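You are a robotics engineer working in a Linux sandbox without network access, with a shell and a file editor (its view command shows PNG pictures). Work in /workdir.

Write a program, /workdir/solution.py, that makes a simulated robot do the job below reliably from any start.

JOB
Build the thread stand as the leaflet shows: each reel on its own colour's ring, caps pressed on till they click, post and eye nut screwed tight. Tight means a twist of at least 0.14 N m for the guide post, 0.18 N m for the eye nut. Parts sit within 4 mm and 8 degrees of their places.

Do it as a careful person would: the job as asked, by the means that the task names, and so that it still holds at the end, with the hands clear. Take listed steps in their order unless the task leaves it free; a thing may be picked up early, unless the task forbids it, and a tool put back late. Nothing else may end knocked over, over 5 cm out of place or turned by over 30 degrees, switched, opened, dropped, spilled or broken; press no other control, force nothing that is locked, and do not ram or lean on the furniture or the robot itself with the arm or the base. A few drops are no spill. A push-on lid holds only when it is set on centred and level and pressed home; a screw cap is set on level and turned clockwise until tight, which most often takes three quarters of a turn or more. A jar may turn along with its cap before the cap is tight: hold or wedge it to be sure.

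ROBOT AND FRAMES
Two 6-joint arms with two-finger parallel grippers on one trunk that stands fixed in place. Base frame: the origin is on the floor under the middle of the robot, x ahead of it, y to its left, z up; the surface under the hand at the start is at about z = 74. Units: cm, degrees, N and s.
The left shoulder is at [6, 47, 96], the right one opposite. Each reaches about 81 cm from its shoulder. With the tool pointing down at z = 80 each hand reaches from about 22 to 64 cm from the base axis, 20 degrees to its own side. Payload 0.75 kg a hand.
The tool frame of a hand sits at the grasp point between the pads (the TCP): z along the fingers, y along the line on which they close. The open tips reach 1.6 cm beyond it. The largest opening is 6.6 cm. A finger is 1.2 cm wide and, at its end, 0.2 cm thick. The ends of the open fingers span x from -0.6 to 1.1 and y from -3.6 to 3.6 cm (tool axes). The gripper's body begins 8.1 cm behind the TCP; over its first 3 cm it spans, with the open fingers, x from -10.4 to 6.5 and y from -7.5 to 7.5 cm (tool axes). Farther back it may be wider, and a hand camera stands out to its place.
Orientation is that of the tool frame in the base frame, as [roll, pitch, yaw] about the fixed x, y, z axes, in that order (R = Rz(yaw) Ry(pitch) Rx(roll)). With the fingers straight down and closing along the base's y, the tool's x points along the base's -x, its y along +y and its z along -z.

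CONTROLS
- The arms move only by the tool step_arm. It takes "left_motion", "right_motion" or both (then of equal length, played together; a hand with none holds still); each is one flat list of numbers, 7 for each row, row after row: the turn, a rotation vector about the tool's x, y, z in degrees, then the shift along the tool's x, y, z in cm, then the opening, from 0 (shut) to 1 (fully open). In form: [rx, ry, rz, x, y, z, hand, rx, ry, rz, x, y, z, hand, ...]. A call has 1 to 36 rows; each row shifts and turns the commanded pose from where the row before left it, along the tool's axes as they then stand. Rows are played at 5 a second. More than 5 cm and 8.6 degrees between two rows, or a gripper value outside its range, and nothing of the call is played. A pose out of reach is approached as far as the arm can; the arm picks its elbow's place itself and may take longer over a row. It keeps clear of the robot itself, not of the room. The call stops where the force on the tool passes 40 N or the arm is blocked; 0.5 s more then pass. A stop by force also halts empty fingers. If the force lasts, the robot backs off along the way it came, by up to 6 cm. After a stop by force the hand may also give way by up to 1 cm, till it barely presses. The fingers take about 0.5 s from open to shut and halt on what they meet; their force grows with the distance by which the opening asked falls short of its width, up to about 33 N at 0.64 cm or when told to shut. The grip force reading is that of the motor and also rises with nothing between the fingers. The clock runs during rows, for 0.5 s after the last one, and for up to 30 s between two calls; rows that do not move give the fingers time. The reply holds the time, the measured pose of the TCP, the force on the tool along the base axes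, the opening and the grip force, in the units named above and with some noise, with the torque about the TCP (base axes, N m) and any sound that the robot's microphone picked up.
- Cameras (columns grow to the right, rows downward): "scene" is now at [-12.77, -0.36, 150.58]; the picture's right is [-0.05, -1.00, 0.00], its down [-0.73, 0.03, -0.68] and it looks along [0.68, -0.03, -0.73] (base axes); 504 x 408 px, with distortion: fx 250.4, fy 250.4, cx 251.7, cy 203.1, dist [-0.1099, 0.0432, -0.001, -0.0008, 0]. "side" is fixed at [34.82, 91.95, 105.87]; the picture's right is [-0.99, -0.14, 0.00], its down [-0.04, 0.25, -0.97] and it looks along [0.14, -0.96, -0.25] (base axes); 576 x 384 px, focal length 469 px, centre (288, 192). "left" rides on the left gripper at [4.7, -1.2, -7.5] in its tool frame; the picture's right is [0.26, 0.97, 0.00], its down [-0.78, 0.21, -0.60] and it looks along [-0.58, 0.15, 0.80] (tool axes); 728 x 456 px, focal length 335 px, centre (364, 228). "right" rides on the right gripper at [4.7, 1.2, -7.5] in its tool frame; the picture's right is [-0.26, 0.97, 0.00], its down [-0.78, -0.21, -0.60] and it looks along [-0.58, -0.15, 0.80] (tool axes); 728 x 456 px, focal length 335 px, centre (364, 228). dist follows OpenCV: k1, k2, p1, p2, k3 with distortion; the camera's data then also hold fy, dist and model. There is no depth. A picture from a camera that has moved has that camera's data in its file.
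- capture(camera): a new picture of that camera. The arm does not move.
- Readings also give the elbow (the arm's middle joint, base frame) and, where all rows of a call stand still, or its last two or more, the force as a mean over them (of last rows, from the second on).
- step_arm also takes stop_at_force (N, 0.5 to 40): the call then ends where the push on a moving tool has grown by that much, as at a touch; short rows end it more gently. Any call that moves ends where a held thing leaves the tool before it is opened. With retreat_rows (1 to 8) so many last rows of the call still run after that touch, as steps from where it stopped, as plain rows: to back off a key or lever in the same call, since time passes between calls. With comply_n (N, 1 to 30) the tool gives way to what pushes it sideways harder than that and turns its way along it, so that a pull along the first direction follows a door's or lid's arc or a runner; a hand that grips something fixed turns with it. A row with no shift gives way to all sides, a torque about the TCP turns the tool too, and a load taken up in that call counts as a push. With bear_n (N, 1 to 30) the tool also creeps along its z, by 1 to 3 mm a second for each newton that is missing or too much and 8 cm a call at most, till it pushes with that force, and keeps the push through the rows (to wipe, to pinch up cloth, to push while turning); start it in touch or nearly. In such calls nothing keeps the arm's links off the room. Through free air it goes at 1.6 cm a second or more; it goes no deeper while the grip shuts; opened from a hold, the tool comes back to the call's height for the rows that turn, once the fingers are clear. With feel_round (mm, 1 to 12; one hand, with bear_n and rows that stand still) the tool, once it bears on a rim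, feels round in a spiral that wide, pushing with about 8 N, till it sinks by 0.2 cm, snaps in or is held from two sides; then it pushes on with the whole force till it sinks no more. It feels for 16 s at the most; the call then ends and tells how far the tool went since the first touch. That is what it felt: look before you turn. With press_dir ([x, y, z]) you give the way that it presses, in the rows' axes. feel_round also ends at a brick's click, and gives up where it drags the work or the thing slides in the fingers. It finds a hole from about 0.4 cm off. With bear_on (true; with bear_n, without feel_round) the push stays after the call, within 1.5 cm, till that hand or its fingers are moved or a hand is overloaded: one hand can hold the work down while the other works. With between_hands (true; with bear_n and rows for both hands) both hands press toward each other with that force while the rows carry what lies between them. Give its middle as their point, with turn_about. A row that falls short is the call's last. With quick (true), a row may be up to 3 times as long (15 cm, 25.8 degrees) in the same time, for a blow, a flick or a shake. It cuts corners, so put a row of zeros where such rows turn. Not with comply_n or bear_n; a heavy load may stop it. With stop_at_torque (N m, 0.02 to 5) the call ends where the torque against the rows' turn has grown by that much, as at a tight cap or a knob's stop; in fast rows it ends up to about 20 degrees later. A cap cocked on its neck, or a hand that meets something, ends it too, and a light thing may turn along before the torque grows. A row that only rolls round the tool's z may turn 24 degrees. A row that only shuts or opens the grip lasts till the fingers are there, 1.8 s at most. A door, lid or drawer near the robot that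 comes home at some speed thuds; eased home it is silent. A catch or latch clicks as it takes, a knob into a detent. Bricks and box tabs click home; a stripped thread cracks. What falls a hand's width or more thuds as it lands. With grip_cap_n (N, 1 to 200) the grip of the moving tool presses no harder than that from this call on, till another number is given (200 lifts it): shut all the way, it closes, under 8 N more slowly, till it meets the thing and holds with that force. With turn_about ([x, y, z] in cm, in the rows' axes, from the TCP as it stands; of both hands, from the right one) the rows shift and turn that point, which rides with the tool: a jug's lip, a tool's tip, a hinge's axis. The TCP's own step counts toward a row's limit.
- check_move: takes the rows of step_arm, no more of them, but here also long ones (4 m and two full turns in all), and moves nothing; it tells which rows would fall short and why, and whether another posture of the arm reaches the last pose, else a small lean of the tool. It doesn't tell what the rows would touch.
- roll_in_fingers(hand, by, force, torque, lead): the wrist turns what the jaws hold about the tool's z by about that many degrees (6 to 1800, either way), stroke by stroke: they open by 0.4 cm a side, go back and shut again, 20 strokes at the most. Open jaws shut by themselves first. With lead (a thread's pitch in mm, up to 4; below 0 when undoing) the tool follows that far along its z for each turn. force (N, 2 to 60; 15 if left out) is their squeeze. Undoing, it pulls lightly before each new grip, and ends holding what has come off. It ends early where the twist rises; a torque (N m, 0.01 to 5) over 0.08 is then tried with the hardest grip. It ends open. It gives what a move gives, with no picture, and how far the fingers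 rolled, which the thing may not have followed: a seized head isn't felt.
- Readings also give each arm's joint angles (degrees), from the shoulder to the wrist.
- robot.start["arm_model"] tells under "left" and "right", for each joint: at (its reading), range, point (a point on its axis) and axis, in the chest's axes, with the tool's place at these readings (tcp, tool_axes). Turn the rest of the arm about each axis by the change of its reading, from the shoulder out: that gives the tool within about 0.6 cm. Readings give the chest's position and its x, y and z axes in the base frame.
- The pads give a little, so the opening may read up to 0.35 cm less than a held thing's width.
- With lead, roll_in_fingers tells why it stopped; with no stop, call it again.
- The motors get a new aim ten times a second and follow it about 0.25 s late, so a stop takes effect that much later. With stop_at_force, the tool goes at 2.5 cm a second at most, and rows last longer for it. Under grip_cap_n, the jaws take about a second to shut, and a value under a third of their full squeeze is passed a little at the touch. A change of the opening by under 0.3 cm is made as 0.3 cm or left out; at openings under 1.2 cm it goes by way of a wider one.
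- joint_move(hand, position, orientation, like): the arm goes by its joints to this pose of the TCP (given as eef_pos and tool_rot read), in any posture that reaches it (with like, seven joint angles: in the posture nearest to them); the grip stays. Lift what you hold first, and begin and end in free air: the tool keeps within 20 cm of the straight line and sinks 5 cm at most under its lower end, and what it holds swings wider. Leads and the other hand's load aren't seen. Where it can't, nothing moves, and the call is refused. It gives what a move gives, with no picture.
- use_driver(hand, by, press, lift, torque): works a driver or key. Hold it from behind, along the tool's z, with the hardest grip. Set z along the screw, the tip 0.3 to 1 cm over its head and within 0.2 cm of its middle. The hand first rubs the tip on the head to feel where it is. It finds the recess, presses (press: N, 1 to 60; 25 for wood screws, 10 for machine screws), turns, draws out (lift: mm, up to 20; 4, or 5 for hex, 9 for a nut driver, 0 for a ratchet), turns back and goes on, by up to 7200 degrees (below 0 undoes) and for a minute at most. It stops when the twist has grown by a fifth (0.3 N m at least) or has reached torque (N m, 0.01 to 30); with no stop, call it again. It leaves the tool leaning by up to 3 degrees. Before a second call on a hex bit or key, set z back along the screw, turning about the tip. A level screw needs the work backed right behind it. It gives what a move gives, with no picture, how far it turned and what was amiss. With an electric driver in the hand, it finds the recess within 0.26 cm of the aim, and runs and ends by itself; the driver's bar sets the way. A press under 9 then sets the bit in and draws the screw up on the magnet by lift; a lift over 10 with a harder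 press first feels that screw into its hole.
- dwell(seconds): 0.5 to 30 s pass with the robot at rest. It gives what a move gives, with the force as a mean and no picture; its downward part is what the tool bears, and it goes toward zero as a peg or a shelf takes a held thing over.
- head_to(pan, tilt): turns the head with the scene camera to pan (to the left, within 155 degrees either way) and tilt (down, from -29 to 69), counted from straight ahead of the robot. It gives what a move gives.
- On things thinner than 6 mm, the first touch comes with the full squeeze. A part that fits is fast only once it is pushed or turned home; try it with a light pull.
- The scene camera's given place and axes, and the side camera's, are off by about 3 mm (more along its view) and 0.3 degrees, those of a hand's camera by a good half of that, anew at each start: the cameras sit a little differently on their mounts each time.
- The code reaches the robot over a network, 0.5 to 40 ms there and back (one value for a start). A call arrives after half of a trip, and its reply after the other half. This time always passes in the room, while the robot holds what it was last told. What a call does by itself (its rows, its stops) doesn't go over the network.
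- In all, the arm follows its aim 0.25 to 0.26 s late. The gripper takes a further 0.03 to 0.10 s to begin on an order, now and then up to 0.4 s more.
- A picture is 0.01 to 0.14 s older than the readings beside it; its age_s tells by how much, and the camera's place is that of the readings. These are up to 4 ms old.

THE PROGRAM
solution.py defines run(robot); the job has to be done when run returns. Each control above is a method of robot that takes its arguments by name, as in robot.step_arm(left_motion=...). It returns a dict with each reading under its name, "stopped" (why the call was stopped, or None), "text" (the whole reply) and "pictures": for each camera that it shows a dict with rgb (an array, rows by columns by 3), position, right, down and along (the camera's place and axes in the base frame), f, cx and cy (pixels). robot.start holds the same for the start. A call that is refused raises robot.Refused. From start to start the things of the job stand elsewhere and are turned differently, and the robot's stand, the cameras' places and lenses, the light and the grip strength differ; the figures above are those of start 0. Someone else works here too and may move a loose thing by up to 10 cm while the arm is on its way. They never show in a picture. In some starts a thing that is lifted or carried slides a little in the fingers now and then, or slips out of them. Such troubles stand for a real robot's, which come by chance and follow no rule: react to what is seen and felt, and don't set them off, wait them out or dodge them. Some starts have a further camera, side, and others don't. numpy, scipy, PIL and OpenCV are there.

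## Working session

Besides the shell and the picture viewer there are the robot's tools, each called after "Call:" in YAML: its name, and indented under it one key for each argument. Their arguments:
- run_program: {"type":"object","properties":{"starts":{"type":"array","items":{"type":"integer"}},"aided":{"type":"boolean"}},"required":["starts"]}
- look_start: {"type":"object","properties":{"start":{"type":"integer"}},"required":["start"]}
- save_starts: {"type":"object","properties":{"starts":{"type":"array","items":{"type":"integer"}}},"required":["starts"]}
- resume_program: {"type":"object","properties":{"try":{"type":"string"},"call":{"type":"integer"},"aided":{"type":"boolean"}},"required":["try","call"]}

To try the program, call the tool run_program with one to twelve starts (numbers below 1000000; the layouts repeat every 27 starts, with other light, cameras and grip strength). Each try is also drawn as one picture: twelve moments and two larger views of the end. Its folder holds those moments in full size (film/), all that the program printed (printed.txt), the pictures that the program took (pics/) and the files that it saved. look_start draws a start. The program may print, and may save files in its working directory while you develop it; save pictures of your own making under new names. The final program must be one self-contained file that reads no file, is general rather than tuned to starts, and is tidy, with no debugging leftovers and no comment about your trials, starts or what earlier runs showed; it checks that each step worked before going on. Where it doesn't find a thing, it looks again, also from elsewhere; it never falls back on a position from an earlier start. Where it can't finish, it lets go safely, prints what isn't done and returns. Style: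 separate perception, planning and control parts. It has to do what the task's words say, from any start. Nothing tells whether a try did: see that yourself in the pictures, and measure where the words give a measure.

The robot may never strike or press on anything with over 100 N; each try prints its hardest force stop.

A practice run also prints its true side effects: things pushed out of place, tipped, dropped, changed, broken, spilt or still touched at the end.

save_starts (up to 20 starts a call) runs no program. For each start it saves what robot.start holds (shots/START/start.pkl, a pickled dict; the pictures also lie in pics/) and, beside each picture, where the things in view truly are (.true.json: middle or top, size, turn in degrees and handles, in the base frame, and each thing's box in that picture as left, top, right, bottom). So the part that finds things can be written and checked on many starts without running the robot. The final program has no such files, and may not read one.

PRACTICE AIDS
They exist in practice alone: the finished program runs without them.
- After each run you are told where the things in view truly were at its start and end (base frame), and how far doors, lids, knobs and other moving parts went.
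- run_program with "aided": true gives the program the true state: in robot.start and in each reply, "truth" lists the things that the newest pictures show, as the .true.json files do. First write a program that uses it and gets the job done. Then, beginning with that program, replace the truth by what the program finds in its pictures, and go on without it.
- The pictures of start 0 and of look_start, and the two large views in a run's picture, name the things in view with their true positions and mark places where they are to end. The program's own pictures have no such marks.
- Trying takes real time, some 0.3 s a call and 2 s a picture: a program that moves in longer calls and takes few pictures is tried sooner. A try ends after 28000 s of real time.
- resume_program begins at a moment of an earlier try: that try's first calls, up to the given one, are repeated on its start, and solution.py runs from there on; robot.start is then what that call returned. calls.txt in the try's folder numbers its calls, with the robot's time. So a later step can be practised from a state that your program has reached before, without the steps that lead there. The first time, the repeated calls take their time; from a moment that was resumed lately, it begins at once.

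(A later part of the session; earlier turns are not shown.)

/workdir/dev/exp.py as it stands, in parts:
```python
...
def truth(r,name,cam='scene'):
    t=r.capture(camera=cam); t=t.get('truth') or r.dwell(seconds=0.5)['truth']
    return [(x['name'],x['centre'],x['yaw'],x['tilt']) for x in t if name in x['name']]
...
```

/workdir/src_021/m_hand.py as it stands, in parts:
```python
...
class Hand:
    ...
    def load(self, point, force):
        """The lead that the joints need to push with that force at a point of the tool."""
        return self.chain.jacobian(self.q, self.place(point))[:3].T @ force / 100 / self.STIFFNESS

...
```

Call:
run_program:
  starts: [271,280,286,291,299,303,305,319,321]
  aided: true

```text
start 271: the program ran to its end; ended at 1598 s after 968 calls; force stops 0; side effects: none; picture: runs/021_start271/film.png
truly, at the start (base frame, cm): thread stand base middle [48.1, -6.3, 77.2], turned -175.0 degrees; spindle middle [51.5, 21.5, 79.4], turned -90.0 degrees; teal silk reel middle [36.6, -24.5, 76.5], turned 1.0 degrees; spindle middle [51.5, 16.5, 79.4], turned -90.0 degrees; silver silk reel middle [45.5, 15.5, 76.5], turned 1.0 degrees; spindle middle [51.5, 11.5, 79.4], turned -90.0 degrees; blue silk reel middle [33.6, 35.4, 75.4], turned -86.0 degrees; spindle middle [51.5, 6.5, 79.4], turned -90.0 degrees; green silk reel middle [66.9, -30.8, 75.4], turned -147.0 degrees; tension disc middle [57.3, -24.2, 75.5], turned 177.0 degrees; reel cap middle [42.5, 8.3, 75.7], turned -78.0 degrees; reel cap middle [49.0, 30.8, 74.6], turned -51.0 degrees; reel cap middle [47.1, -24.7, 75.7], turned -64.0 degrees; reel cap middle [53.6, -38.0, 75.7], turned 57.0 degrees; guide post middle [51.5, -21.5, 82.7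], turned -90.0 degrees; eye nut middle [46.7, -41.1, 76.4], turned 22.0 degrees
truly, at the end (base frame, cm): thread stand base middle [37.7, -6.9, 77.2], turned -179.0 degrees; spindle middle [41.9, -2.7, 81.0], turned -110.0 degrees; teal silk reel middle [41.9, -2.7, 81.2], turned -96.0 degrees; spindle middle [33.6, -11.2, 81.0], turned -134.0 degrees; silver silk reel middle [33.3, -2.7, 81.2], turned 150.0 degrees; spindle middle [33.4, -2.7, 81.0], turned -105.0 degrees; blue silk reel middle [33.4, -11.1, 81.2], turned -179.0 degrees; spindle middle [42.0, -11.1, 81.0], turned -145.0 degrees; green silk reel middle [41.9, -11.2, 81.2], turned -98.0 degrees; tension disc middle [37.7, -7.0, 92.3], turned -137.0 degrees; reel cap middle [33.4, -2.7, 84.9], turned -91.0 degrees; reel cap middle [41.9, -2.7, 84.9], turned -85.0 degrees; reel cap middle [33.6, -11.2, 84.9], turned 120.0 degrees; reel cap middle [42.0, -11.1, 84.9], turned 96.0 degrees; guide post middle [37.7, -6.9, 85.9], turned -16.0 degrees; eye nut middle [37.7, -6.9, 94.3], turned 49.0 degrees
#714 t1177 Setback: the nut wasn't where it had been.
#968 t1597 The thread stand is built.
#968 t1597 tries s1s1s1s2r1r1r1r1c1c1c1c1p1d1n5 wall 5712 cpu 221 rss 339

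start 280: the program ran to its end; ended at 1992 s after 1211 calls; force stops 0; side effects: creel eye is still touched; picture: runs/021_start280/film.png
truly, at the start (base frame, cm): thread stand base middle [53.5, 2.0, 77.2], turned -172.0 degrees; spindle middle [56.5, 31.5, 79.4], turned -90.0 degrees; teal silk reel middle [38.6, -13.9, 76.5], turned -2.0 degrees; spindle middle [56.5, 26.5, 79.4], turned -90.0 degrees; silver silk reel middle [41.9, 16.5, 76.5], turned -1.0 degrees; spindle middle [56.5, 21.5, 79.4], turned -90.0 degrees; blue silk reel middle [48.8, 34.0, 76.5], turned -2.0 degrees; spindle middle [56.5, 16.5, 79.4], turned -90.0 degrees; green silk reel middle [48.9, -10.8, 76.5], turned -1.0 degrees; tension disc middle [61.2, -23.6, 75.5], turned -83.0 degrees; reel cap middle [62.6, 33.2, 75.7], turned -126.0 degrees; reel cap middle [54.9, 41.2, 74.6], turned 128.0 degrees; reel cap middle [54.9, -19.5, 75.7], turned -49.0 degrees; reel cap middle [47.5, -28.8, 75.7], turned 75.0 degrees; guide post middle [56.5, -11.5, 82.7], turned -90.0 degrees; eye nut middle [55.0, -32.8, 75.7], turned -77.0 degrees
truly, at the end (base frame, cm): thread stand base middle [40.9, -6.9, 77.2], turned -163.0 degrees; spindle middle [43.7, -1.6, 81.0], turned -124.0 degrees; teal silk reel middle [43.7, -1.6, 81.2], turned -171.0 degrees; spindle middle [38.0, -12.1, 81.0], turned -149.0 degrees; silver silk reel middle [35.6, -4.0, 81.2], turned 88.0 degrees; spindle middle [35.7, -4.0, 81.0], turned -76.0 degrees; blue silk reel middle [38.0, -12.0, 81.2], turned 140.0 degrees; spindle middle [46.1, -9.7, 81.0], turned -136.0 degrees; green silk reel middle [46.2, -9.6, 81.2], turned -60.0 degrees; tension disc middle [41.0, -6.9, 92.3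], turned -26.0 degrees; reel cap middle [38.0, -12.1, 84.9], turned -162.0 degrees; reel cap middle [35.7, -4.0, 84.9], turned 52.0 degrees; reel cap middle [43.7, -1.6, 84.9], turned -22.0 degrees; reel cap middle [46.1, -9.7, 84.9], turned 50.0 degrees; guide post middle [40.9, -6.9, 85.9], turned -60.0 degrees; eye nut middle [40.9, -6.9, 94.3], turned -34.0 degrees
#351 t726 Setback: the left hand doesn't reach there.
#1211 t1991 rkdir/src/m_hand.py", line 108, in follow
    self.play(aims, rest, **options)
    ~~~~~~~~~^^^^^^^^^^^^^^^^^^^^^^^
  File "/workdir/src/m_hand.py", line 89, in play
    reply = self.robot.step_arm(**{self.side + "_motion": motion}, **options)
  File "<string>", line 23, in f
SystemExit: wall limit

#1211 t1991 tries s1s1s2s3r1r1r1r1c1c1c2c1p1d1n2 wall 6603 cpu 344 rss 329

start 286: the program ran to its end; ended at 1664 s after 1001 calls; force stops 0; side effects: none; picture: runs/021_start286/film.png
truly, at the start (base frame, cm): thread stand base middle [33.5, 13.9, 77.2], turned -88.0 degrees; spindle middle [51.5, 21.5, 79.4], turned -90.0 degrees; teal silk reel middle [46.2, -17.8, 76.5], turned 159.0 degrees; spindle middle [51.5, 16.5, 79.4], turned -90.0 degrees; silver silk reel middle [45.3, 11.5, 76.5], turned 160.0 degrees; spindle middle [51.5, 11.5, 79.4], turned -90.0 degrees; blue silk reel middle [51.2, 30.8, 75.4], turned 23.0 degrees; spindle middle [51.5, 6.5, 79.4], turned -90.0 degrees; green silk reel middle [66.1, -43.2, 75.4], turned 145.0 degrees; tension disc middle [56.9, -19.0, 75.5], turned -114.0 degrees; reel cap middle [32.6, -14.3, 75.7], turned 180.0 degrees; reel cap middle [35.1, 32.8, 74.6], turned -9.0 degrees; reel cap middle [39.3, -31.6, 75.7], turned 18.0 degrees; reel cap middle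 [46.8, -46.3, 74.6], turned -156.0 degrees; guide post middle [51.5, -21.5, 82.7], turned -90.0 degrees; eye nut middle [42.5, -38.9, 76.4], turned 115.0 degrees
truly, at the end (base frame, cm): thread stand base middle [38.0, -1.2, 77.2], turned -87.0 degrees; spindle middle [42.4, -5.1, 81.0], turned -99.0 degrees; teal silk reel middle [33.6, 2.7, 81.2], turned -99.0 degrees; spindle middle [42.0, 3.3, 81.0], turned -12.0 degrees; silver silk reel middle [34.0, -5.5, 81.2], turned 151.0 degrees; spindle middle [34.0, -5.6, 81.0], turned -101.0 degrees; blue silk reel middle [42.4, -5.1, 81.2], turned 98.0 degrees; spindle middle [33.6, 2.8, 81.0], turned -108.0 degrees; green silk reel middle [41.9, 3.3, 81.2], turned -2.0 degrees; tension disc middle [38.0, -1.2, 92.3], turned -80.0 degrees; reel cap middle [34.0, -5.6, 84.9], turned -158.0 degrees; reel cap middle [42.0, 3.3, 84.9], turned -14.0 degrees; reel cap middle [42.4, -5.1, 84.9], turned 28.0 degrees; reel cap middle [33.6, 2.8, 84.9], turned -93.0 degrees; guide post middle [38.0, -1.2, 85.9], turned -87.0 degrees; eye nut middle [38.0, -1.2, 94.4], turned -80.0 degrees
#127 t317 Setback: the thing that is being drawn is stuck.
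#936 t1563 Setback: the right hand stopped: stopped in row 3 (right hand): the held thing left the tool; the commanded pose is now the measured one.
#972 t1624 Setback: the fingers missed the nut.
#975 t1627 Setback: the right hand doesn't reach there.
#978 t1630 Setback: the right hand doesn't reach there.
#981 t1634 Setback: the right hand doesn't reach there.
#984 t1637 Setback: the right hand doesn't reach there.
#987 t1640 Setback: the right hand doesn't reach there.
#990 t1643 Setback: the right hand doesn't reach there.
#993 t1647 Setback: the right hand doesn't reach there.
#996 t1650 Setback: the right hand doesn't reach there.
#999 t1653 Giving up: the right hand doesn't reach there.
#1001 t1663 Not done: eye nut.
#1001 t1663 tries s1s1s1s1r1r1r1r1c1c1c1c1p1d1n2 wall 5864 cpu 186 rss 338

start 291: the program ran to its end; ended at 1542 s after 922 calls; force stops 0; side effects: none; picture: runs/021_start291/film.png
truly, at the start (base frame, cm): thread stand base middle [47.7, -7.0, 77.2], turned -90.0 degrees; spindle middle [51.6, 22.0, 79.4], turned -90.0 degrees; teal silk reel middle [34.5, -20.7, 76.5], turned -2.0 degrees; spindle middle [51.6, 17.0, 79.4], turned -90.0 degrees; silver silk reel middle [39.7, 11.6, 76.5], turned -2.0 degrees; spindle middle [51.6, 12.0, 79.4], turned -90.0 degrees; blue silk reel middle [50.3, 34.3, 75.4], turned -70.0 degrees; spindle middle [51.6, 7.0, 79.4], turned -90.0 degrees; green silk reel middle [39.9, -33.2, 76.5], turned -2.0 degrees; tension disc middle [57.2, -18.3, 75.5], turned -156.0 degrees; reel cap middle [31.7, 25.6, 75.7], turned -96.0 degrees; reel cap middle [44.1, 28.5, 75.2], turned -64.0 degrees; reel cap middle [25.9, -26.4, 74.6], turned -47.0 degrees; reel cap middle [54.6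, -41.0, 75.7], turned -168.0 degrees; guide post middle [51.7, -21.0, 82.7], turned -90.0 degrees; eye nut middle [45.5, -38.4, 76.4], turned 88.0 degrees
truly, at the end (base frame, cm): thread stand base middle [36.0, -3.0, 77.2], turned -91.0 degrees; spindle middle [40.2, -7.3, 81.0], turned -105.0 degrees; teal silk reel middle [32.0, 1.2, 81.2], turned -97.0 degrees; spindle middle [40.3, 1.1, 81.0], turned -106.0 degrees; silver silk reel middle [31.9, -7.1, 81.2], turned 164.0 degrees; spindle middle [31.8, -7.2, 81.0], turned -121.0 degrees; blue silk reel middle [40.3, -7.3, 81.2], turned -61.0 degrees; spindle middle [31.9, 1.2, 81.0], turned -112.0 degrees; green silk reel middle [40.2, 1.1, 81.2], turned -160.0 degrees; tension disc middle [36.1, -3.0, 92.3], turned -67.0 degrees; reel cap middle [40.3, 1.1, 84.9], turned -75.0 degrees; reel cap middle [31.8, -7.2, 84.9], turned -107.0 degrees; reel cap middle [31.9, 1.2, 84.9], turned 48.0 degrees; reel cap middle [40.2, -7.3, 84.9], turned -118.0 degrees; guide post middle [36.0, -3.0, 86.0], turned -25.0 degrees; eye nut middle [36.0, -3.0, 94.3], turned 24.0 degrees
#460 t807 Setback: the cap wasn't where it had been.
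#922 t1542 The thread stand is built.
#922 t1542 tries s1s1s1s1r1r1r1r1c1c1c1c1p1d1n2 wall 5577 cpu 200 rss 332

start 299: the program ran to its end; ended at 1622 s after 977 calls; force stops 0; side effects: none; picture: runs/021_start299/film.png
truly, at the start (base frame, cm): thread stand base middle [49.5, 1.4, 77.2], turned -14.0 degrees; spindle middle [51.5, 31.5, 79.4], turned -90.0 degrees; teal silk reel middle [31.8, -18.5, 76.5], turned 1.0 degrees; spindle middle [51.5, 26.5, 79.4], turned -90.0 degrees; silver silk reel middle [37.7, 26.6, 76.5], turned -3.0 degrees; spindle middle [51.5, 21.5, 79.4], turned -90.0 degrees; blue silk reel middle [42.8, 34.8, 76.5], turned -3.0 degrees; spindle middle [51.5, 16.5, 79.4], turned -90.0 degrees; green silk reel middle [38.4, -19.9, 76.5], turned -3.0 degrees; tension disc middle [56.3, -16.9, 75.5], turned -38.0 degrees; reel cap middle [31.0, 12.9, 75.7], turned -104.0 degrees; reel cap middle [32.7, 34.2, 75.7], turned 109.0 degrees; reel cap middle [30.6, -33.5, 75.1], turned -111.0 degrees; reel cap middle [43.9, -35.7, 74.6], turned 68.0 degrees; guide post middle [51.5, -11.5, 82.7], turned -90.0 degrees; eye nut middle [47.4, -24.7, 76.4], turned -19.0 degrees
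truly, at the end (base frame, cm): thread stand base middle [39.1, -5.3, 77.2], turned -16.0 degrees; spindle middle [44.3, -2.5, 81.0], turned -121.0 degrees; teal silk reel middle [33.9, -8.3, 81.2], turned 108.0 degrees; spindle middle [36.2, -0.1, 81.0], turned -101.0 degrees; silver silk reel middle [42.0, -10.6, 81.2], turned 151.0 degrees; spindle middle [33.9, -8.2, 81.0], turned -118.0 degrees; blue silk reel middle [44.3, -2.4, 81.2], turned 99.0 degrees; spindle middle [41.9, -10.6, 81.0], turned -152.0 degrees; green silk reel middle [36.2, -0.2, 81.2], turned -177.0 degrees; tension disc middle [39.1, -5.4, 92.3], turned 44.0 degrees; reel cap middle [33.9, -8.2, 84.9], turned -72.0 degrees; reel cap middle [36.2, -0.1, 84.9], turned 147.0 degrees; reel cap middle [41.9, -10.6, 84.9], turned 31.0 degrees; reel cap middle [44.3, -2.5, 84.9], turned -9.0 degrees; guide post middle [39.1, -5.3, 85.9], turned -36.0 degrees; eye nut middle [39.1, -5.3, 94.3], turned 20.0 degrees
#977 t1622 The thread stand is built.
#977 t1622 tries s1s2s4s2r1r1r1r1c1c1c1c1p1d1n2 wall 5805 cpu 218 rss 344

start 303: the program ran to its end; ended at 1644 s after 827 calls; force stops 0; side effects: creel cap0 on the floor; picture: runs/021_start303/film.png
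truly, at the start (base frame, cm): thread stand base middle [52.5, -2.5, 77.2], turned -90.0 degrees; spindle middle [56.5, 26.5, 79.4], turned -90.0 degrees; teal silk reel middle [36.9, -7.7, 76.5], turned 7.0 degrees; spindle middle [56.5, 21.5, 79.4], turned -90.0 degrees; silver silk reel middle [36.1, -1.9, 76.5], turned 0.0 degrees; spindle middle [56.5, 16.5, 79.4], turned -90.0 degrees; blue silk reel middle [45.8, 29.6, 76.5], turned 0.0 degrees; spindle middle [56.5, 11.5, 79.4], turned -90.0 degrees; green silk reel middle [42.7, -13.2, 76.5], turned 0.0 degrees; tension disc middle [60.2, -26.1, 75.5], turned -114.0 degrees; reel cap middle [65.1, 29.1, 75.2], turned 62.0 degrees; reel cap middle [53.0, 37.2, 74.6], turned 91.0 degrees; reel cap middle [36.4, -38.1, 75.2], turned -118.0 degrees; reel cap middle [59.1, -33.2, 75.7], turned -13.0 degrees; guide post middle [56.5, -16.5, 82.7], turned -90.0 degrees; eye nut middle [59.8, -42.4, 75.3], turned 91.0 degrees
truly, at the end (base frame, cm): thread stand base middle [41.8, -8.0, 77.2], turned -89.0 degrees; spindle middle [45.9, -3.8, 81.0], turned -124.0 degrees; teal silk reel middle [37.5, -4.0, 81.2], turned 153.0 degrees; spindle middle [46.1, -12.2, 81.0], turned -43.0 degrees; silver silk reel middle [37.9, -12.4, 81.2], turned -170.0 degrees; spindle middle [37.5, -3.9, 81.0], turned -136.0 degrees; blue silk reel middle [46.1, -12.3, 81.2], turned 108.0 degrees; spindle middle [37.8, -12.3, 81.0], turned -125.0 degrees; green silk reel middle [45.9, -3.8, 81.2], turned -12.0 degrees; tension disc middle [60.2, -26.1, 75.5], turned -114.0 degrees; reel cap middle [-8.1, -56.5, 0.6], turned -89.0 degrees; reel cap middle [37.5, -3.9, 84.9], turned 45.0 degrees; reel cap middle [46.1, -12.2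, 84.9], turned 25.0 degrees; reel cap middle [45.9, -3.8, 84.9], turned 20.0 degrees; guide post middle [56.5, -16.5, 82.7], turned -90.0 degrees; eye nut middle [59.8, -42.4, 75.3], turned 91.0 degrees
#700 t1244 Setback: the cap on the silver reel isn't seen in its place.
#778 t1531 Setback: no hand can get at the cap.
#783 t1543 Setback: no hand can get at the cap.
#788 t1555 Setback: no hand can get at the cap.
#793 t1566 Setback: no hand can get at the cap.
#798 t1579 Setback: no hand can get at the cap.
#803 t1590 Setback: no hand can get at the cap.
#809 t1602 Setback: no hand can get at the cap.
#816 t1616 Setback: no hand can get at the cap.
#821 t1628 Setback: no hand can get at the cap.
#826 t1638 Giving up: no hand can get at the cap.
#827 t1644 Not done: cap on the silver reel, guide post, tension disc, eye nut.
#827 t1644 tries s1s4s1s3r1r2r1r1c1c1c1c1 wall 5424 cpu 443 rss 329

start 305: the program ran to its end; ended at 2322 s after 1016 calls; force stops 0; side effects: creel eye is still touched; picture: runs/021_start305/film.png
truly, at the start (base frame, cm): thread stand base middle [47.5, 2.5, 77.2], turned -90.0 degrees; spindle middle [51.5, 31.5, 79.4], turned -90.0 degrees; teal silk reel middle [32.8, -21.5, 76.5], turned 0.0 degrees; spindle middle [51.5, 26.5, 79.4], turned -90.0 degrees; silver silk reel middle [47.8, 21.9, 76.5], turned 0.0 degrees; spindle middle [51.5, 21.5, 79.4], turned -90.0 degrees; blue silk reel middle [38.3, 43.8, 75.4], turned -93.0 degrees; spindle middle [51.5, 16.5, 79.4], turned -90.0 degrees; green silk reel middle [32.3, 5.2, 76.5], turned 0.0 degrees; tension disc middle [56.6, -15.1, 75.5], turned -31.0 degrees; reel cap middle [46.1, 15.8, 75.7], turned 36.0 degrees; reel cap middle [32.9,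 30.8, 75.7], turned -90.0 degrees; reel cap middle [36.0, -10.1, 75.7], turned -169.0 degrees; reel cap middle [45.5, -29.9, 75.7], turned -101.0 degrees; guide post middle [51.5, -11.5, 82.7], turned -90.0 degrees; eye nut middle [54.6, -35.1, 74.9], turned -46.0 degrees
truly, at the end (base frame, cm): thread stand base middle [36.7, -3.2, 77.2], turned -89.0 degrees; spindle middle [40.8, 1.0, 81.0], turned -76.0 degrees; teal silk reel middle [32.4, 0.9, 81.2], turned -152.0 degrees; spindle middle [32.5, -7.5, 81.0], turned -134.0 degrees; silver silk reel middle [32.6, -7.5, 81.2], turned 122.0 degrees; spindle middle [32.4, 0.9, 81.0], turned -123.0 degrees; blue silk reel middle [41.0, -7.3, 81.2], turned -141.0 degrees; spindle middle [40.9, -7.4, 81.0], turned -165.0 degrees; green silk reel middle [40.9, 1.0, 81.2], turned -77.0 degrees; tension disc middle [36.6, -3.3, 92.3], turned -1.0 degrees; reel cap middle [40.8, 1.0, 84.9], turned 28.0 degrees; reel cap middle [32.4, 0.9, 84.9], turned -127.0 degrees; reel cap middle [32.5, -7.5, 84.9], turned -154.0 degrees; reel cap middle [40.9, -7.4, 84.9], turned -72.0 degrees; guide post middle [36.7, -3.2, 85.9], turned -94.0 degrees; eye nut middle [36.7, -3.2, 94.3], turned 99.0 degrees
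#574 t1590 Setback: the cap wasn't where it had been.
#1016 t2322 rc/m_hand.py", line 227, in relax
    self.play([self.goal + self.sag], 1)
    ~~~~~~~~~^^^^^^^^^^^^^^^^^^^^^^^^^^^
  File "/workdir/src/m_hand.py", line 89, in play
    reply = self.robot.step_arm(**{self.side + "_motion": motion}, **options)
  File "<string>", line 23, in f
SystemExit: wall limit

#1016 t2322 tries s2s1s1s1r1r1r1r1c1c1c1c1p1d1n2 wall 6605 cpu 874 rss 389

start 319: the program ran to its end; ended at 1945 s after 1239 calls; force stops 0; side effects: none; picture: runs/021_start319/film.png
truly, at the start (base frame, cm): thread stand base middle [47.5, 2.5, 77.2], turned -90.0 degrees; spindle middle [51.5, 31.5, 79.4], turned -90.0 degrees; teal silk reel middle [29.8, -39.5, 75.4], turned 87.0 degrees; spindle middle [51.5, 26.5, 79.4], turned -90.0 degrees; silver silk reel middle [32.6, 2.9, 76.5], turned -2.0 degrees; spindle middle [51.5, 21.5, 79.4], turned -90.0 degrees; blue silk reel middle [35.1, 32.1, 76.5], turned -2.0 degrees; spindle middle [51.5, 16.5, 79.4], turned -90.0 degrees; green silk reel middle [35.0, -11.2, 76.5], turned -2.0 degrees; tension disc middle [58.6, -24.6, 75.5], turned -154.0 degrees; reel cap middle [45.8, 14.9, 75.7], turned 175.0 degrees; reel cap middle [46.0, 36.5, 75.7], turned 142.0 degrees; reel cap middle [41.4, -12.9, 75.7], turned 48.0 degrees; reel cap middle [45.6, -30.0, 75.7], turned 152.0 degrees; guide post middle [51.5, -11.5, 82.7], turned -90.0 degrees; eye nut middle [49.9, -30.6, 76.4], turned -94.0 degrees
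truly, at the end (base frame, cm): thread stand base middle [35.9, -2.2, 77.2], turned -92.0 degrees; spindle middle [40.2, 1.8, 81.0], turned -140.0 degrees; teal silk reel middle [32.0, 2.1, 81.2], turned 116.0 degrees; spindle middle [39.9, -6.6, 81.0], turned -105.0 degrees; silver silk reel middle [31.5, -6.2, 81.2], turned -81.0 degrees; spindle middle [31.5, -6.2, 81.0], turned -104.0 degrees; blue silk reel middle [39.8, -6.5, 81.2], turned 69.0 degrees; spindle middle [31.9, 2.2, 81.0], turned -125.0 degrees; green silk reel middle [40.4, 1.8, 81.2], turned -38.0 degrees; tension disc middle [35.9, -2.2, 92.3], turned -80.0 degrees; reel cap middle [31.5, -6.2, 84.9], turned 148.0 degrees; reel cap middle [40.2, 1.8, 84.9], turned 99.0 degrees; reel cap middle [31.9, 2.2, 84.9], turned 38.0 degrees; reel cap middle [39.9, -6.6, 84.9], turned 173.0 degrees; guide post middle [35.9, -2.2, 85.9], turned -40.0 degrees; eye nut middle [35.9, -2.2, 94.3], turned -37.0 degrees
#259 t506 Setback: the left hand doesn't reach there.
#922 t1449 Setback: the nut wasn't where it had been.
#1239 t1945 The thread stand is built.
#1239 t1945 tries s1s2s4s2r1r1r1r1c1c1c1c1p1d1n2 wall 6386 cpu 249 rss 341

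start 321: the program ran to its end; ended at 2446 s after 946 calls; force stops 0; side effects: none; picture: runs/021_start321/film.png
truly, at the start (base frame, cm): thread stand base middle [48.5, -4.6, 77.2], turned 5.0 degrees; spindle middle [51.5, 21.5, 79.4], turned -90.0 degrees; teal silk reel middle [40.3, -26.2, 76.5], turned 4.0 degrees; spindle middle [51.5, 16.5, 79.4], turned -90.0 degrees; silver silk reel middle [32.0, -19.1, 76.5], turned 4.0 degrees; spindle middle [51.5, 11.5, 79.4], turned -90.0 degrees; blue silk reel middle [49.9, 31.1, 75.4], turned 148.0 degrees; spindle middle [51.5, 6.5, 79.4], turned -90.0 degrees; green silk reel middle [43.2, -18.9, 76.5], turned 4.0 degrees; tension disc middle [56.8, -25.8, 75.5], turned -46.0 degrees; reel cap middle [30.9, 7.1, 75.7], turned -20.0 degrees; reel cap middle [44.6, 25.2, 75.7], turned 82.0 degrees; reel cap middle [29.0, -26.9, 75.2], turned 58.0 degrees; reel cap middle [43.5, -46.1, 74.6], turned 17.0 degrees; guide post middle [51.5, -21.5, 82.7], turned -90.0 degrees; eye nut middle [49.7, -39.1, 76.4], turned -125.0 degrees
truly, at the end (base frame, cm): thread stand base middle [37.3, -5.0, 77.2], turned 1.0 degrees; spindle middle [41.4, -0.7, 81.0], turned -105.0 degrees; teal silk reel middle [33.0, -9.2, 81.2], turned 109.0 degrees; spindle middle [33.1, -9.2, 81.0], turned -117.0 degrees; silver silk reel middle [41.5, -9.1, 81.2], turned -90.0 degrees; spindle middle [33.0, -0.8, 81.0], turned -105.0 degrees; blue silk reel middle [41.4, -0.8, 81.2], turned 88.0 degrees; spindle middle [41.5, -9.1, 81.0], turned -133.0 degrees; green silk reel middle [33.1, -0.9, 81.2], turned -150.0 degrees; tension disc middle [37.3, -5.0, 92.3], turned -45.0 degrees; reel cap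 middle [41.4, -0.7, 84.9], turned -13.0 degrees; reel cap middle [33.1, -9.2, 84.9], turned 90.0 degrees; reel cap middle [33.0, -0.8, 84.9], turned -98.0 degrees; reel cap middle [41.5, -9.1, 84.9], turned 68.0 degrees; guide post middle [37.3, -5.0, 85.9], turned -61.0 degrees; eye nut middle [49.9, -39.2, 76.4], turned -48.0 degrees
#707 t1905 Setback: the post wasn't where it had been.
#894 t2249 Setback: the nut wasn't where it had been.
#909 t2313 Setback: the nut wasn't where it had been.
#920 t2345 Setback: the nut wasn't where it had been.
#929 t2378 Setback: the nut wasn't where it had been.
#938 t2413 Setback: the nut wasn't where it had been.
#946 t2445 rkdir/src/m_hand.py", line 108, in follow
    self.play(aims, rest, **options)
    ~~~~~~~~~^^^^^^^^^^^^^^^^^^^^^^^
  File "/workdir/src/m_hand.py", line 89, in play
    reply = self.robot.step_arm(**{self.side + "_motion": motion}, **options)
  File "<string>", line 23, in f
SystemExit: wall limit

#946 t2445 tries s2s2s2s2r1r1r1r1c1c2c1c1p1d1 wall 6621 cpu 1180 rss 393
```

```bash
cd /workdir; for s in 271 280 286 291 299 319 305; do echo "=== $s"; awk '/enter eye nut/{f=1} f' runs/021_start$s/log.txt | cut -c1-900 | grep -v "^    seen\|stroke.*False" | head -40; done
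```

```text
=== 271
#751 t1280 enter eye nut lean 0
    #757 t1300 hover r -0.02 t 0.43 z 0.26 | peck r -0.05 t 0.48 z 0.00 | end r -0.05 t 0.48 z 0.00 False sunk 0.00
    #764 t1308 hover r 0.03 t -0.04 z 0.46 | peck r 0.02 t -0.06 z 0.02 | end r 0.02 t -0.06 z 0.02 False sunk 0.00
    #772 t1317 hover r 0.03 t -0.04 z 0.31 | peck r 0.03 t -0.01 z 0.05 | end r 0.03 t -0.01 z 0.05 False sunk 0.00
    #779 t1325 hover r 0.14 t -0.01 z 0.43 | peck r 0.13 t -0.02 z 0.03 | end r 0.13 t -0.02 z 0.03 False sunk 0.02
    #787 t1334 hover r -0.06 t -0.00 z 0.46 | peck r -0.18 t 0.14 z -0.16 | end r -0.18 t 0.14 z -0.16 True sunk 0.21
      thread True j6 -4 -> 158 pull 0.01
#794 t1346 screw eye nut lift 0.53
    #866 t1473 stroke [37.93 -6.89 93.26] idle 0.12 0.10 0.07 0.18 -> True j6 -14 w 2.45
    TIGHTEN idle 0.11 0.03/94 0.10/92 0.11/89 0.11/86 0.13/83 *0.12/83 0.13/80 *0.12/80 0.12/77 peak 0.00 grip 32
    #898 t1518 stroke [37.83 -6.89 93.08] idle 0.11 0.14 0.35 -> True j6 -58 w 2.42
    TIGHTEN idle 0.11 0.30/67 *0.29/67 0.36/66 *0.31/66 0.41/64 *0.34/64 0.49/61 *0.41/61 peak 0.29 grip 32
UNDO *-0.08/61 -0.32/61 -0.31/61 -0.33/61 -0.34/62 -0.36/62 -0.34/62 -0.29/62 -0.32/63 -0.29/63 -0.29/63 -0.28/63 -0.26/63 -0.26/63 -0.21/63 -0.21/63 -0.18/63 -0.20/64 -0.22/64 -0.31/64 -0.33/64 -0.34/64 -0.25/64 -0.29/64 -0.24/64 -0.26/64 -0.21/64 -0.19/64 -0.16/64 -0.15/64 -0.12/65 -0.13/64 -0.15/64 -0.13/64 -0.11/64 -0.10/64 -0.11/65
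!!! The thread stand is built.
=== 280
#995 t1690 enter eye nut lean 0
    #1000 t1698 hover r 0.15 t 0.52 z 0.46 | peck r 0.19 t 0.51 z 0.01 | end r 0.19 t 0.51 z 0.01 False sunk 0.00
    #1010 t1711 hover r -0.01 t -0.08 z 0.25 | peck r -0.07 t -0.05 z -0.20 | end r -0.07 t -0.05 z -0.20 True sunk 0.23
      thread True j6 -2 -> 160 pull 0.01
#1017 t1723 screw eye nut lift 0.56
    #1108 t1882 stroke [41.00 -6.81 93.33] idle 0.12 0.12 0.10 0.10 0.13 0.27 -> True j6 68 w 2.44
    TIGHTEN idle 0.12 0.29/28 *0.26/28 0.25/28 0.25/28 0.16/28 0.19/28 0.10/28 0.18/28 0.26/28 *0.23/27 0.37/27 *0.31/27 0.38/25 *0.30/25 0.33/25 *0.27/24 0.30/24 peak 0.19 grip 25
#1141 t1915 screw eye nut lift 0.00
 *0.09    TIGHTEN idle 0.09 0.25/24 *0.23/24 0.08/24 0.13/24 0.20/24 0.12/24 0.24/24 *0.22/24 0.33/24 *0.30/24 0.42/23 *0.34/23 0.32/23 0.30/23 0.26/23 0.22/23 peak 0.26 grip 25
UNDO *-0.09/23 -0.26/23 -0.22/23 -0.21/23 -0.23/23 -0.20/23 -0.23/23 -0.21/23 -0.16/23 -0.21/23 -0.23/23 -0.13/23 -0.15/23 -0.12/23 -0.15/23 -0.22/24 -0.30/24 -0.33/24 -0.33/24 -0.31/25 -0.36/24 -0.30/25 -0.28/25 -0.28/25 -0.23/25 -0.22/25 -0.18/26 -0.15/25Traceback (most recent call last):
  File "<string>", line 137, in devrun
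  File "/workdir/src/s_main.py", line 66, in run
    job.build()
    ~~~~~~~~~^^
  File "<string>", line 66, in h
  File "<string>", line 101, in <lambda>
  File "<string>", line 99, in undo
  File "/workdir/src/m_hand.py", line 145, in turn
    self.follow(self.joints_for(*poses), free=False, press=press, quick=bool(abs(angle) > 0.2))
    ~~~~~~~~~~~^^^^^^^^^^^^^^^^^^^^^^^^^^^^^^^^^^^^^^^^^^^^^^^^^^^^^^^^^^^^^^^^^^^^^^^^^^^^^^^^
  File "/workdir/src/m_hand.py", line 108, in follow
    self.play(aims, rest, **options)
    ~~~~~~~~~^^^^^^^^^^^^^^^^^^^^^^^
  File "/workdir/src/m_hand.py", line 89, in play
    reply = self.robot.step_arm(**{self.side + "_motion": motion}, **options)
  File "<string>", line 23, in f
SystemExit: wall limit

!!! rkdir/src/m_hand.py", line 108, in follow
    self.play(aims, rest, **options)
    ~~~~~~~~~^^^^^^^^^^^^^^^^^^^^^^^
  File "/workdir/src/m_hand.py", line 89, in play
    reply = self.robot.step_arm(**{self.side + "_motion": motion}, **options)
  File "<string>", line 23, in f
SystemExit: wall limit

=== 286
#821 t1366 enter eye nut lean 0
      in hand #824 t1375 moved [0.02 0.01 0.18] 1.1 deg
    #828 t1381 hover r -0.50 t 0.23 z 0.59 | peck r -0.46 t 0.21 z -0.01 | end r -0.46 t 0.21 z -0.01 False sunk 0.00
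    #840 t1396 hover r -0.03 t 0.08 z 0.49 | peck r -0.13 t -0.14 z -0.19 | end r -0.13 t -0.14 z -0.19 True sunk 0.19
      thread True j6 -84 -> 115 pull 0.04
#847 t1410 screw eye nut lift 0.80
      trim failed #860 t1437
      trim failed #882 t1472
      trim failed #902 t1505
    #931 t1555 stroke [37.63 -1.64 93.96] idle 0.11   #933 step_arm stopped in row 3 (right hand): the held thing left the tool; the commanded pose is now the measured one ['stopped in row 3 (right hand): the held thing left the tool; the commanded pose is now the measured one']
!!! Setback: the right hand stopped: stopped in row 3 (right hand): the held thing left the tool; the commanded pose is now the measured one.
#936 t1563 recover [('left', 4.05, None), ('right', 4.02, None)]
#939 t1566 screw eye nut lift 0.48
    #967 t1615 stroke [37.86 -1.49 93.98] idle 0.12!!! Setback: the fingers missed the nut.
#972 t1624 recover [('left', 4.05, None), ('right', 3.95, None)]
#975 t1627 screw eye nut lift 0.40
!!! Setback: the right hand doesn't reach there.
#975 t1627 recover [('left', 4.05, None), ('right', 3.95, None)]
#978 t1630 screw eye nut lift 0.40
!!! Setback: the right hand doesn't reach there.
#978 t1630 recover [('left', 4.05, None), ('right', 3.95, None)]
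#981 t1634 screw eye nut lift 0.40
!!! Setback: the right hand doesn't reach there.
#981 t1634 recover [('left', 4.05, None), ('right', 3.95, None)]
#984 t1637 screw eye nut lift 0.40
!!! Setback: the right hand doesn't reach there.
#984 t1637 recover [('left', 4.05, None), ('right', 3.95, None)]
#987 t1640 screw eye nut lift 0.40
!!! Setback: the right hand doesn't reach there.
#987 t1640 recover [('left', 4.05, None), ('right', 3.95, None)]
#990 t1643 screw eye nut lift 0.40
!!! Setback: the right hand doesn't reach there.
#990 t1643 recover [('left', 4.05, None), ('right', 3.95, None)]
#993 t1647 screw eye nut lift 0.40
!!! Setback: the right hand doesn't reach there.
#993 t1647 recover [('left', 4.05, None), ('right', 3.95, None)]
#996 t1650 screw eye nut lift 0.40
!!! Setback: the right hand doesn't reach there.
#996 t1650 recover [('left', 4.05, None), ('right', 3.95, None)]
#999 t1653 screw eye nut lift 0.40
=== 291
#729 t1261 enter eye nut lean 0
    #735 t1272 hover r 0.40 t 0.32 z 0.57 | peck r 0.36 t 0.32 z -0.03 | end r 0.36 t 0.32 z -0.03 False sunk 0.00
    #745 t1285 hover r -0.00 t -0.04 z 0.46 | peck r -0.06 t 0.11 z -0.23 | end r -0.06 t 0.11 z -0.23 True sunk 0.19
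      thread True j6 24 -> 164 pull 0.02
#752 t1296 screw eye nut lift 0.50
    #841 t1452 stroke [35.94 -3.13 93.37] idle 0.09 0.07 0.10 0.09 0.11 0.21 -> True j6 67 w 2.42
    TIGHTEN idle 0.09 0.23/60 *0.21/60 0.28/57 *0.23/57 0.36/54 *0.28/54 0.36/52 *0.30/52 0.41/50 *0.35/50 0.43/48 *0.36/48 0.48/46 *0.42/46 peak 0.33 grip 32
UNDO *-0.07/46 -0.31/46 -0.34/46 -0.31/46 -0.30/46 -0.32/48 -0.33/48 -0.29/47 -0.30/47 -0.31/47 -0.31/47 -0.33/48 -0.31/48 -0.27/48 -0.25/48 -0.27/49 -0.23/48 -0.22/49 -0.20/48 -0.19/49 -0.16/49 -0.11/49 -0.12/48 -0.13/49 -0.07/49 -0.08/49 -0.08/48 -0.10/49 -0.08/49 -0.10/49 -0.10/48 -0.10/49 -0.12/49 -0.09/49 -0.13/49 -0.10/49 -0.09/49
!!! The thread stand is built.
=== 299
#739 t1280 enter eye nut lean 0
    #745 t1290 hover r 0.21 t 0.48 z 0.53 | peck r 0.20 t 0.48 z 0.05 | end r 0.20 t 0.48 z 0.05 False sunk 0.00
    #755 t1303 hover r 0.01 t -0.01 z 0.45 | peck r -0.11 t 0.01 z -0.15 | end r -0.11 t 0.01 z -0.15 True sunk 0.21
      thread True j6 -0 -> 162 pull 0.02
#762 t1315 screw eye nut lift 0.56
    #859 t1487 stroke [39.12 -5.02 93.43] idle 0.09 0.05 0.10 0.07 0.15 0.24 -> True j6 67 w 2.42
    TIGHTEN idle 0.09 0.32/61 *0.25/61 0.37/59 *0.29/59 0.35/57 *0.30/57 0.36/57 *0.30/56 0.34/56 *0.28/56 0.33/56 *0.27/56 0.29/56 0.24/56 0.18/56 0.17/56 0.15/56 0.25/56 peak 0.21 grip 25
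#894 t1523 screw eye nut lift 0.00
 *0.06    TIGHTEN idle 0.08 0.45/55 *0.35/55 0.35/55 0.33/55 0.25/55 0.27/55 0.25/55 0.14/55 -0.01/55 0.23/55 0.33/54 0.40/54 *0.33/54 0.40/54 *0.36/54 peak 0.28 grip 25
UNDO *-0.08/54 -0.16/54 -0.13/54 -0.14/54 -0.14/54 -0.25/54 -0.22/54 -0.28/54 -0.26/54 -0.30/55 -0.27/55 -0.34/55 -0.33/54 -0.34/55 -0.35/55 -0.28/56 -0.32/55 -0.28/55 -0.27/56 -0.23/56 -0.19/56 -0.19/55 -0.14/56 -0.10/56 -0.11/56 -0.09/56 -0.10/56 -0.09/56 -0.08/56 -0.11/56 -0.12/57 -0.09/57 -0.06/56 -0.07/56 -0.10/57 -0.11/56 -0.09/56
!!! The thread stand is built.
=== 319
#958 t1556 enter eye nut lean 0
    #965 t1568 hover r 0.59 t 0.13 z 0.55 | peck r 0.64 t 0.09 z 0.00 | end r 0.64 t 0.09 z 0.00 False sunk 0.00
      trim failed #979 t1586
    #988 t1598 hover r 0.01 t 0.08 z 0.34 | peck r -0.00 t 0.10 z -0.20 | end r -0.00 t 0.10 z -0.20 True sunk 0.20
      thread True j6 58 -> 161 pull 0.01
#995 t1608 screw eye nut lift 0.50
      trim failed #1009 t1637
    #1046 t1696 stroke [36.30 -1.71 93.68] idle 0.09 0.11 0.12 0.09 0.10 0.13 0.12 0.16 -> True j6 150 w 2.39
    TIGHTEN idle 0.10 0.09/97 0.05/95 0.09/92 0.12/88 *0.11/88 0.12/86 *0.11/86 peak 0.01 grip 25
    #1111 t1799 stroke [36.36 -1.85 93.04] idle 0.10 0.11 0.10 0.11 0.13 0.08 0.22 -> True j6 115 w 2.39
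    TIGHTEN idle 0.10 0.27/13 *0.21/13 0.29/10 *0.23/10 0.34/8 *0.27/8 0.41/5 *0.33/5 0.38/4 *0.29/4 0.36/3 *0.29/3 0.19/3 0.30/3 0.24/3 0.21/3 0.12/3 0.14/3 peak 0.23 grip 25
#1147 t1835 screw eye nut lift 0.00
 *0.09    TIGHTEN idle 0.09 0.26/3 *0.23/3 0.20/3 0.15/3 0.13/3 0.19/3 0.25/2 *0.22/2 0.39/2 *0.32/2 0.39/2 *0.32/2 0.38/2 *0.33/1 0.36/1 *0.30/1 0.33/0 0.19/0 peak 0.24 grip 25
UNDO *-0.09/0 -0.20/0 -0.20/0 -0.26/0 -0.19/1 -0.19/1 -0.19/1 -0.14/1 -0.09/1 -0.20/1 -0.12/1 -0.13/1 -0.08/1 -0.15/1 -0.18/1 -0.24/1 -0.37/1 -0.34/1 -0.33/1 -0.30/2 -0.32/2 -0.33/2 -0.28/2 -0.24/2 -0.21/3 -0.22/2 -0.21/3 -0.17/2 -0.16/3 -0.08/3 -0.12/3 -0.14/3 -0.14/3 -0.08/3 -0.11/3 -0.09/3 -0.11/3
!!! The thread stand is built.
=== 305
#908 t2136 enter eye nut lean 0
    #915 t2147 hover r 0.12 t 0.53 z 0.36 | peck r 0.03 t 0.52 z 0.01 | end r 0.03 t 0.52 z 0.01 False sunk 0.00
    #921 t2154 hover r 0.03 t 0.00 z 0.59 | peck r -0.04 t 0.02 z -0.16 | end r -0.04 t 0.02 z -0.16 True sunk 0.19
      thread True j6 5 -> 160 pull 0.02
#928 t2166 screw eye nut lift 0.45
    #1007 t2309 stroke [36.39 -2.97 93.24] idle 0.10 0.12 0.08 0.06 0.11 0.10 0.08Traceback (most recent call last):
  File "/workdir/src/r_build.py", line 189, in screw
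    self.drive(hand, seat)
    ~~~~~~~~~~^^^^^^^^^^^^
  File "/workdir/src/r_build.py", line 161, in drive
    if seat.twists or self.stroke(hand, seat.shape, idle, 0 if count else 2):
                      ~~~~~~~~~~~^^^^^^^^^^^^^^^^^^^^^^^^^^^^^^^^^^^^^^^^^^^
  File "<string>", line 65, in h
  File "/workdir/src/r_build.py", line 140, in stroke
    hand.turn(self.SCREW_AXIS, min(np.radians(44), self.STROKE - hand.goal[5]), 0.015, press)
    ~~~~~~~~~^^^^^^^^^^^^^^^^^^^^^^^^^^^^^^^^^^^^^^^^^^^^^^^^^^^^^^^^^^^^^^^^^^^^^^^^^^^^^^^^
  File "/workdir/src/m_hand.py", line 145, in turn
    self.follow(self.joints_for(*poses), free=False, press=press, quick=bool(abs(angle) > 0.2))
    ~~~~~~~~~~~^^^^^^^^^^^^^^^^^^^^^^^^^^^^^^^^^^^^^^^^^^^^^^^^^^^^^^^^^^^^^^^^^^^^^^^^^^^^^^^^
  File "/workdir/src/m_hand.py", line 108, in follow
    self.play(aims, rest, **options)
    ~~~~~~~~~^^^^^^^^^^^^^^^^^^^^^^^
  File "/workdir/src/m_hand.py", line 89, in play
    reply = self.robot.step_arm(**{self.side + "_motion": motion}, **options)
  File "<string>", line 23, in f
SystemExit: wall limit

During handling of the above exception, another exception occurred:

Traceback (most recent call last):
  File "<string>", line 137, in devrun
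  File "/workdir/src/s_main.py", line 66, in run
    job.build()
    ~~~~~~~~~^^
  File "<string>", line 65, in h
  File "/workdir/src/s_main.py", line 51, in build
    self.persist(self.install, seat)
    ~~~~~~~~~~~~^^^^^^^^^^^^^^^^^^^^
  File "/workdir/src/s_main.py", line 36, in persist
    if stage(*arguments):
```

```bash
cd /workdir; cat > dev/a21.py <<'E'
import pickle,sys,re
for s in sys.argv[1:]:
    T=pickle.load(open(f'/workdir/runs/021_start{s}/truth.pkl','rb'))
    last=None; out=[]
    for n,t,tr in T:
        d={x['name']:x for x in tr if isinstance(x,dict) and 'centre' in x}
        if all(k in d for k in('eye nut','guide post','thread stand base')) and d['eye nut']['centre'][2]>93:
            v=(round(d['guide post']['yaw']-d['thread stand base']['yaw'])%360,round(d['eye nut']['yaw']-d['guide post']['yaw'])%360,round(d['thread stand base']['yaw']))
            out.append((n,v))
    print(s,' '.join('%d:%d/%d/%d'%(n,*v) for n,v in out[-75::2]))
E
python dev/a21.py 271 299 319; grep -h -A4 "screw guide" runs/021_start{271,299,319,286,280}/log.txt | grep -v "^--" | cut -c1-100 | head -0; for s in 271 299 319 286 280 305 321 291; do awk '/enter guide/{f=1} /take disc/{f=0} f' runs/021_start$s/log.txt | grep "TIGHTEN\|thread"; done
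```

```text
271 844:124/13/-179 846:124/285/-179 848:124/197/-179 855:124/165/-179 857:124/77/-179 859:124/349/-179 861:124/261/-179 867:124/229/-179 869:124/142/-179 872:124/94/-179 874:124/89/-179 876:124/83/-179 882:124/77/-179 888:124/34/-179 890:124/306/-179 892:124/218/-179 894:124/142/-179 901:123/68/-179 903:122/67/-179 909:119/64/-179 914:119/61/-179 920:119/61/-179 930:120/61/-179 932:121/62/-179 934:122/62/-179 936:122/63/-179 942:122/63/-179 944:122/63/-179 946:122/64/-179 948:124/64/-179 950:129/64/-179 952:133/64/-179 954:139/64/-179 956:144/64/-179 958:148/65/-179 960:154/64/-179 962:159/64/-179 964:163/65/-179
299 833:281/53/-16 835:281/324/-16 837:281/236/-16 848:281/154/-16 850:281/66/-16 852:281/338/-16 854:281/255/-16 862:281/167/-16 864:281/79/-16 866:281/62/-16 870:281/59/-16 877:281/56/-16 888:281/56/-16 894:281/56/-16 904:281/56/-16 913:281/55/-16 915:281/55/-16 917:281/54/-16 922:281/54/-16 926:281/54/-16 937:281/54/-16 940:281/54/-16 944:281/54/-16 946:281/55/-16 948:283/55/-16 950:284/55/-16 952:287/56/-16 954:292/55/-16 956:296/56/-16 958:302/55/-16 960:306/56/-16 962:312/56/-16 964:317/56/-16 966:322/56/-16 968:326/57/-16 970:332/56/-16 972:337/56/-16 974:340/56/-16
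319 1078:4/281/-90 1080:4/193/-90 1082:4/158/-90 1089:4/70/-90 1091:4/343/-90 1093:4/254/-90 1101:4/175/-90 1103:4/87/-90 1105:4/359/-90 1107:4/281/-90 1114:4/192/-90 1116:4/104/-90 1118:4/16/-90 1123:4/10/-90 1129:4/5/-90 1134:4/4/-90 1138:4/3/-91 1140:4/3/-91 1143:4/3/-91 1149:4/3/-91 1171:4/2/-91 1182:4/1/-91 1184:4/1/-91 1187:5/0/-93 1191:5/0/-93 1203:5/1/-93 1207:5/1/-93 1213:5/1/-93 1217:8/1/-93 1219:12/2/-93 1221:17/2/-93 1223:22/3/-93 1225:27/3/-93 1227:32/3/-93 1229:37/3/-93 1231:42/3/-93 1233:47/3/-93 1235:52/3/-92
      thread True j6 -4 -> 158 pull -0.00
    TIGHTEN idle 0.12 0.35/126 *0.33/126 0.35/124 *0.36/124 peak 0.24 grip 32
      thread True j6 -2 -> 161 pull 0.01
    TIGHTEN idle 0.09 0.45/281 *0.45/281 peak 0.36 grip 25
      thread True j6 -3 -> 160 pull 0.03
    TIGHTEN idle 0.11 0.32/14 *0.31/14 0.35/11 *0.32/11 0.35/8 *0.33/8 0.33/5 *0.35/5 0.42/5 *0.40/5 peak 0.29 grip 25
      thread True j6 5 -> 160 pull 0.04
    TIGHTEN idle 0.12 0.31/7 *0.31/7 0.32/5 *0.32/5 0.34/2 *0.34/2 0.44/359 *0.42/359 peak 0.30 grip 23
      thread True j6 -2 -> 126 pull 0.03
    TIGHTEN idle 0.08 0.12/279 *0.10/279 0.09/276 0.13/273 *0.13/273 0.11/270 0.10/267 0.13/264 *0.14/264 0.11/261 peak 0.06 grip 25
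    TIGHTEN idle 0.11 0.24/90 *0.25/90 0.33/87 *0.30/87 0.33/85 *0.31/85 0.36/82 *0.33/82 0.36/80 *0.35/80 0.36/77 *0.34/77 0.48/77 *0.46/77 peak 0.35 grip 25
      thread True j6 -2 -> 161 pull 0.01
    TIGHTEN idle 0.11 0.27/7 *0.22/7 0.27/5 *0.28/5 0.30/2 *0.30/2 0.31/0 *0.33/0 0.34/356 *0.32/356 0.41/355 *0.39/355 peak 0.28 grip 33
      thread True j6 -5 -> 158 pull 0.01
    TIGHTEN idle 0.10 0.30/300 *0.28/300 0.22/300 0.34/300 *0.31/300 0.38/298 *0.37/298 peak 0.26 grip 30
      thread True j6 4 -> 158 pull 0.02
    TIGHTEN idle 0.10 0.29/11 *0.28/11 0.28/9 0.32/6 *0.31/6 0.30/3 0.35/1 *0.34/1 peak 0.24 grip 32
```

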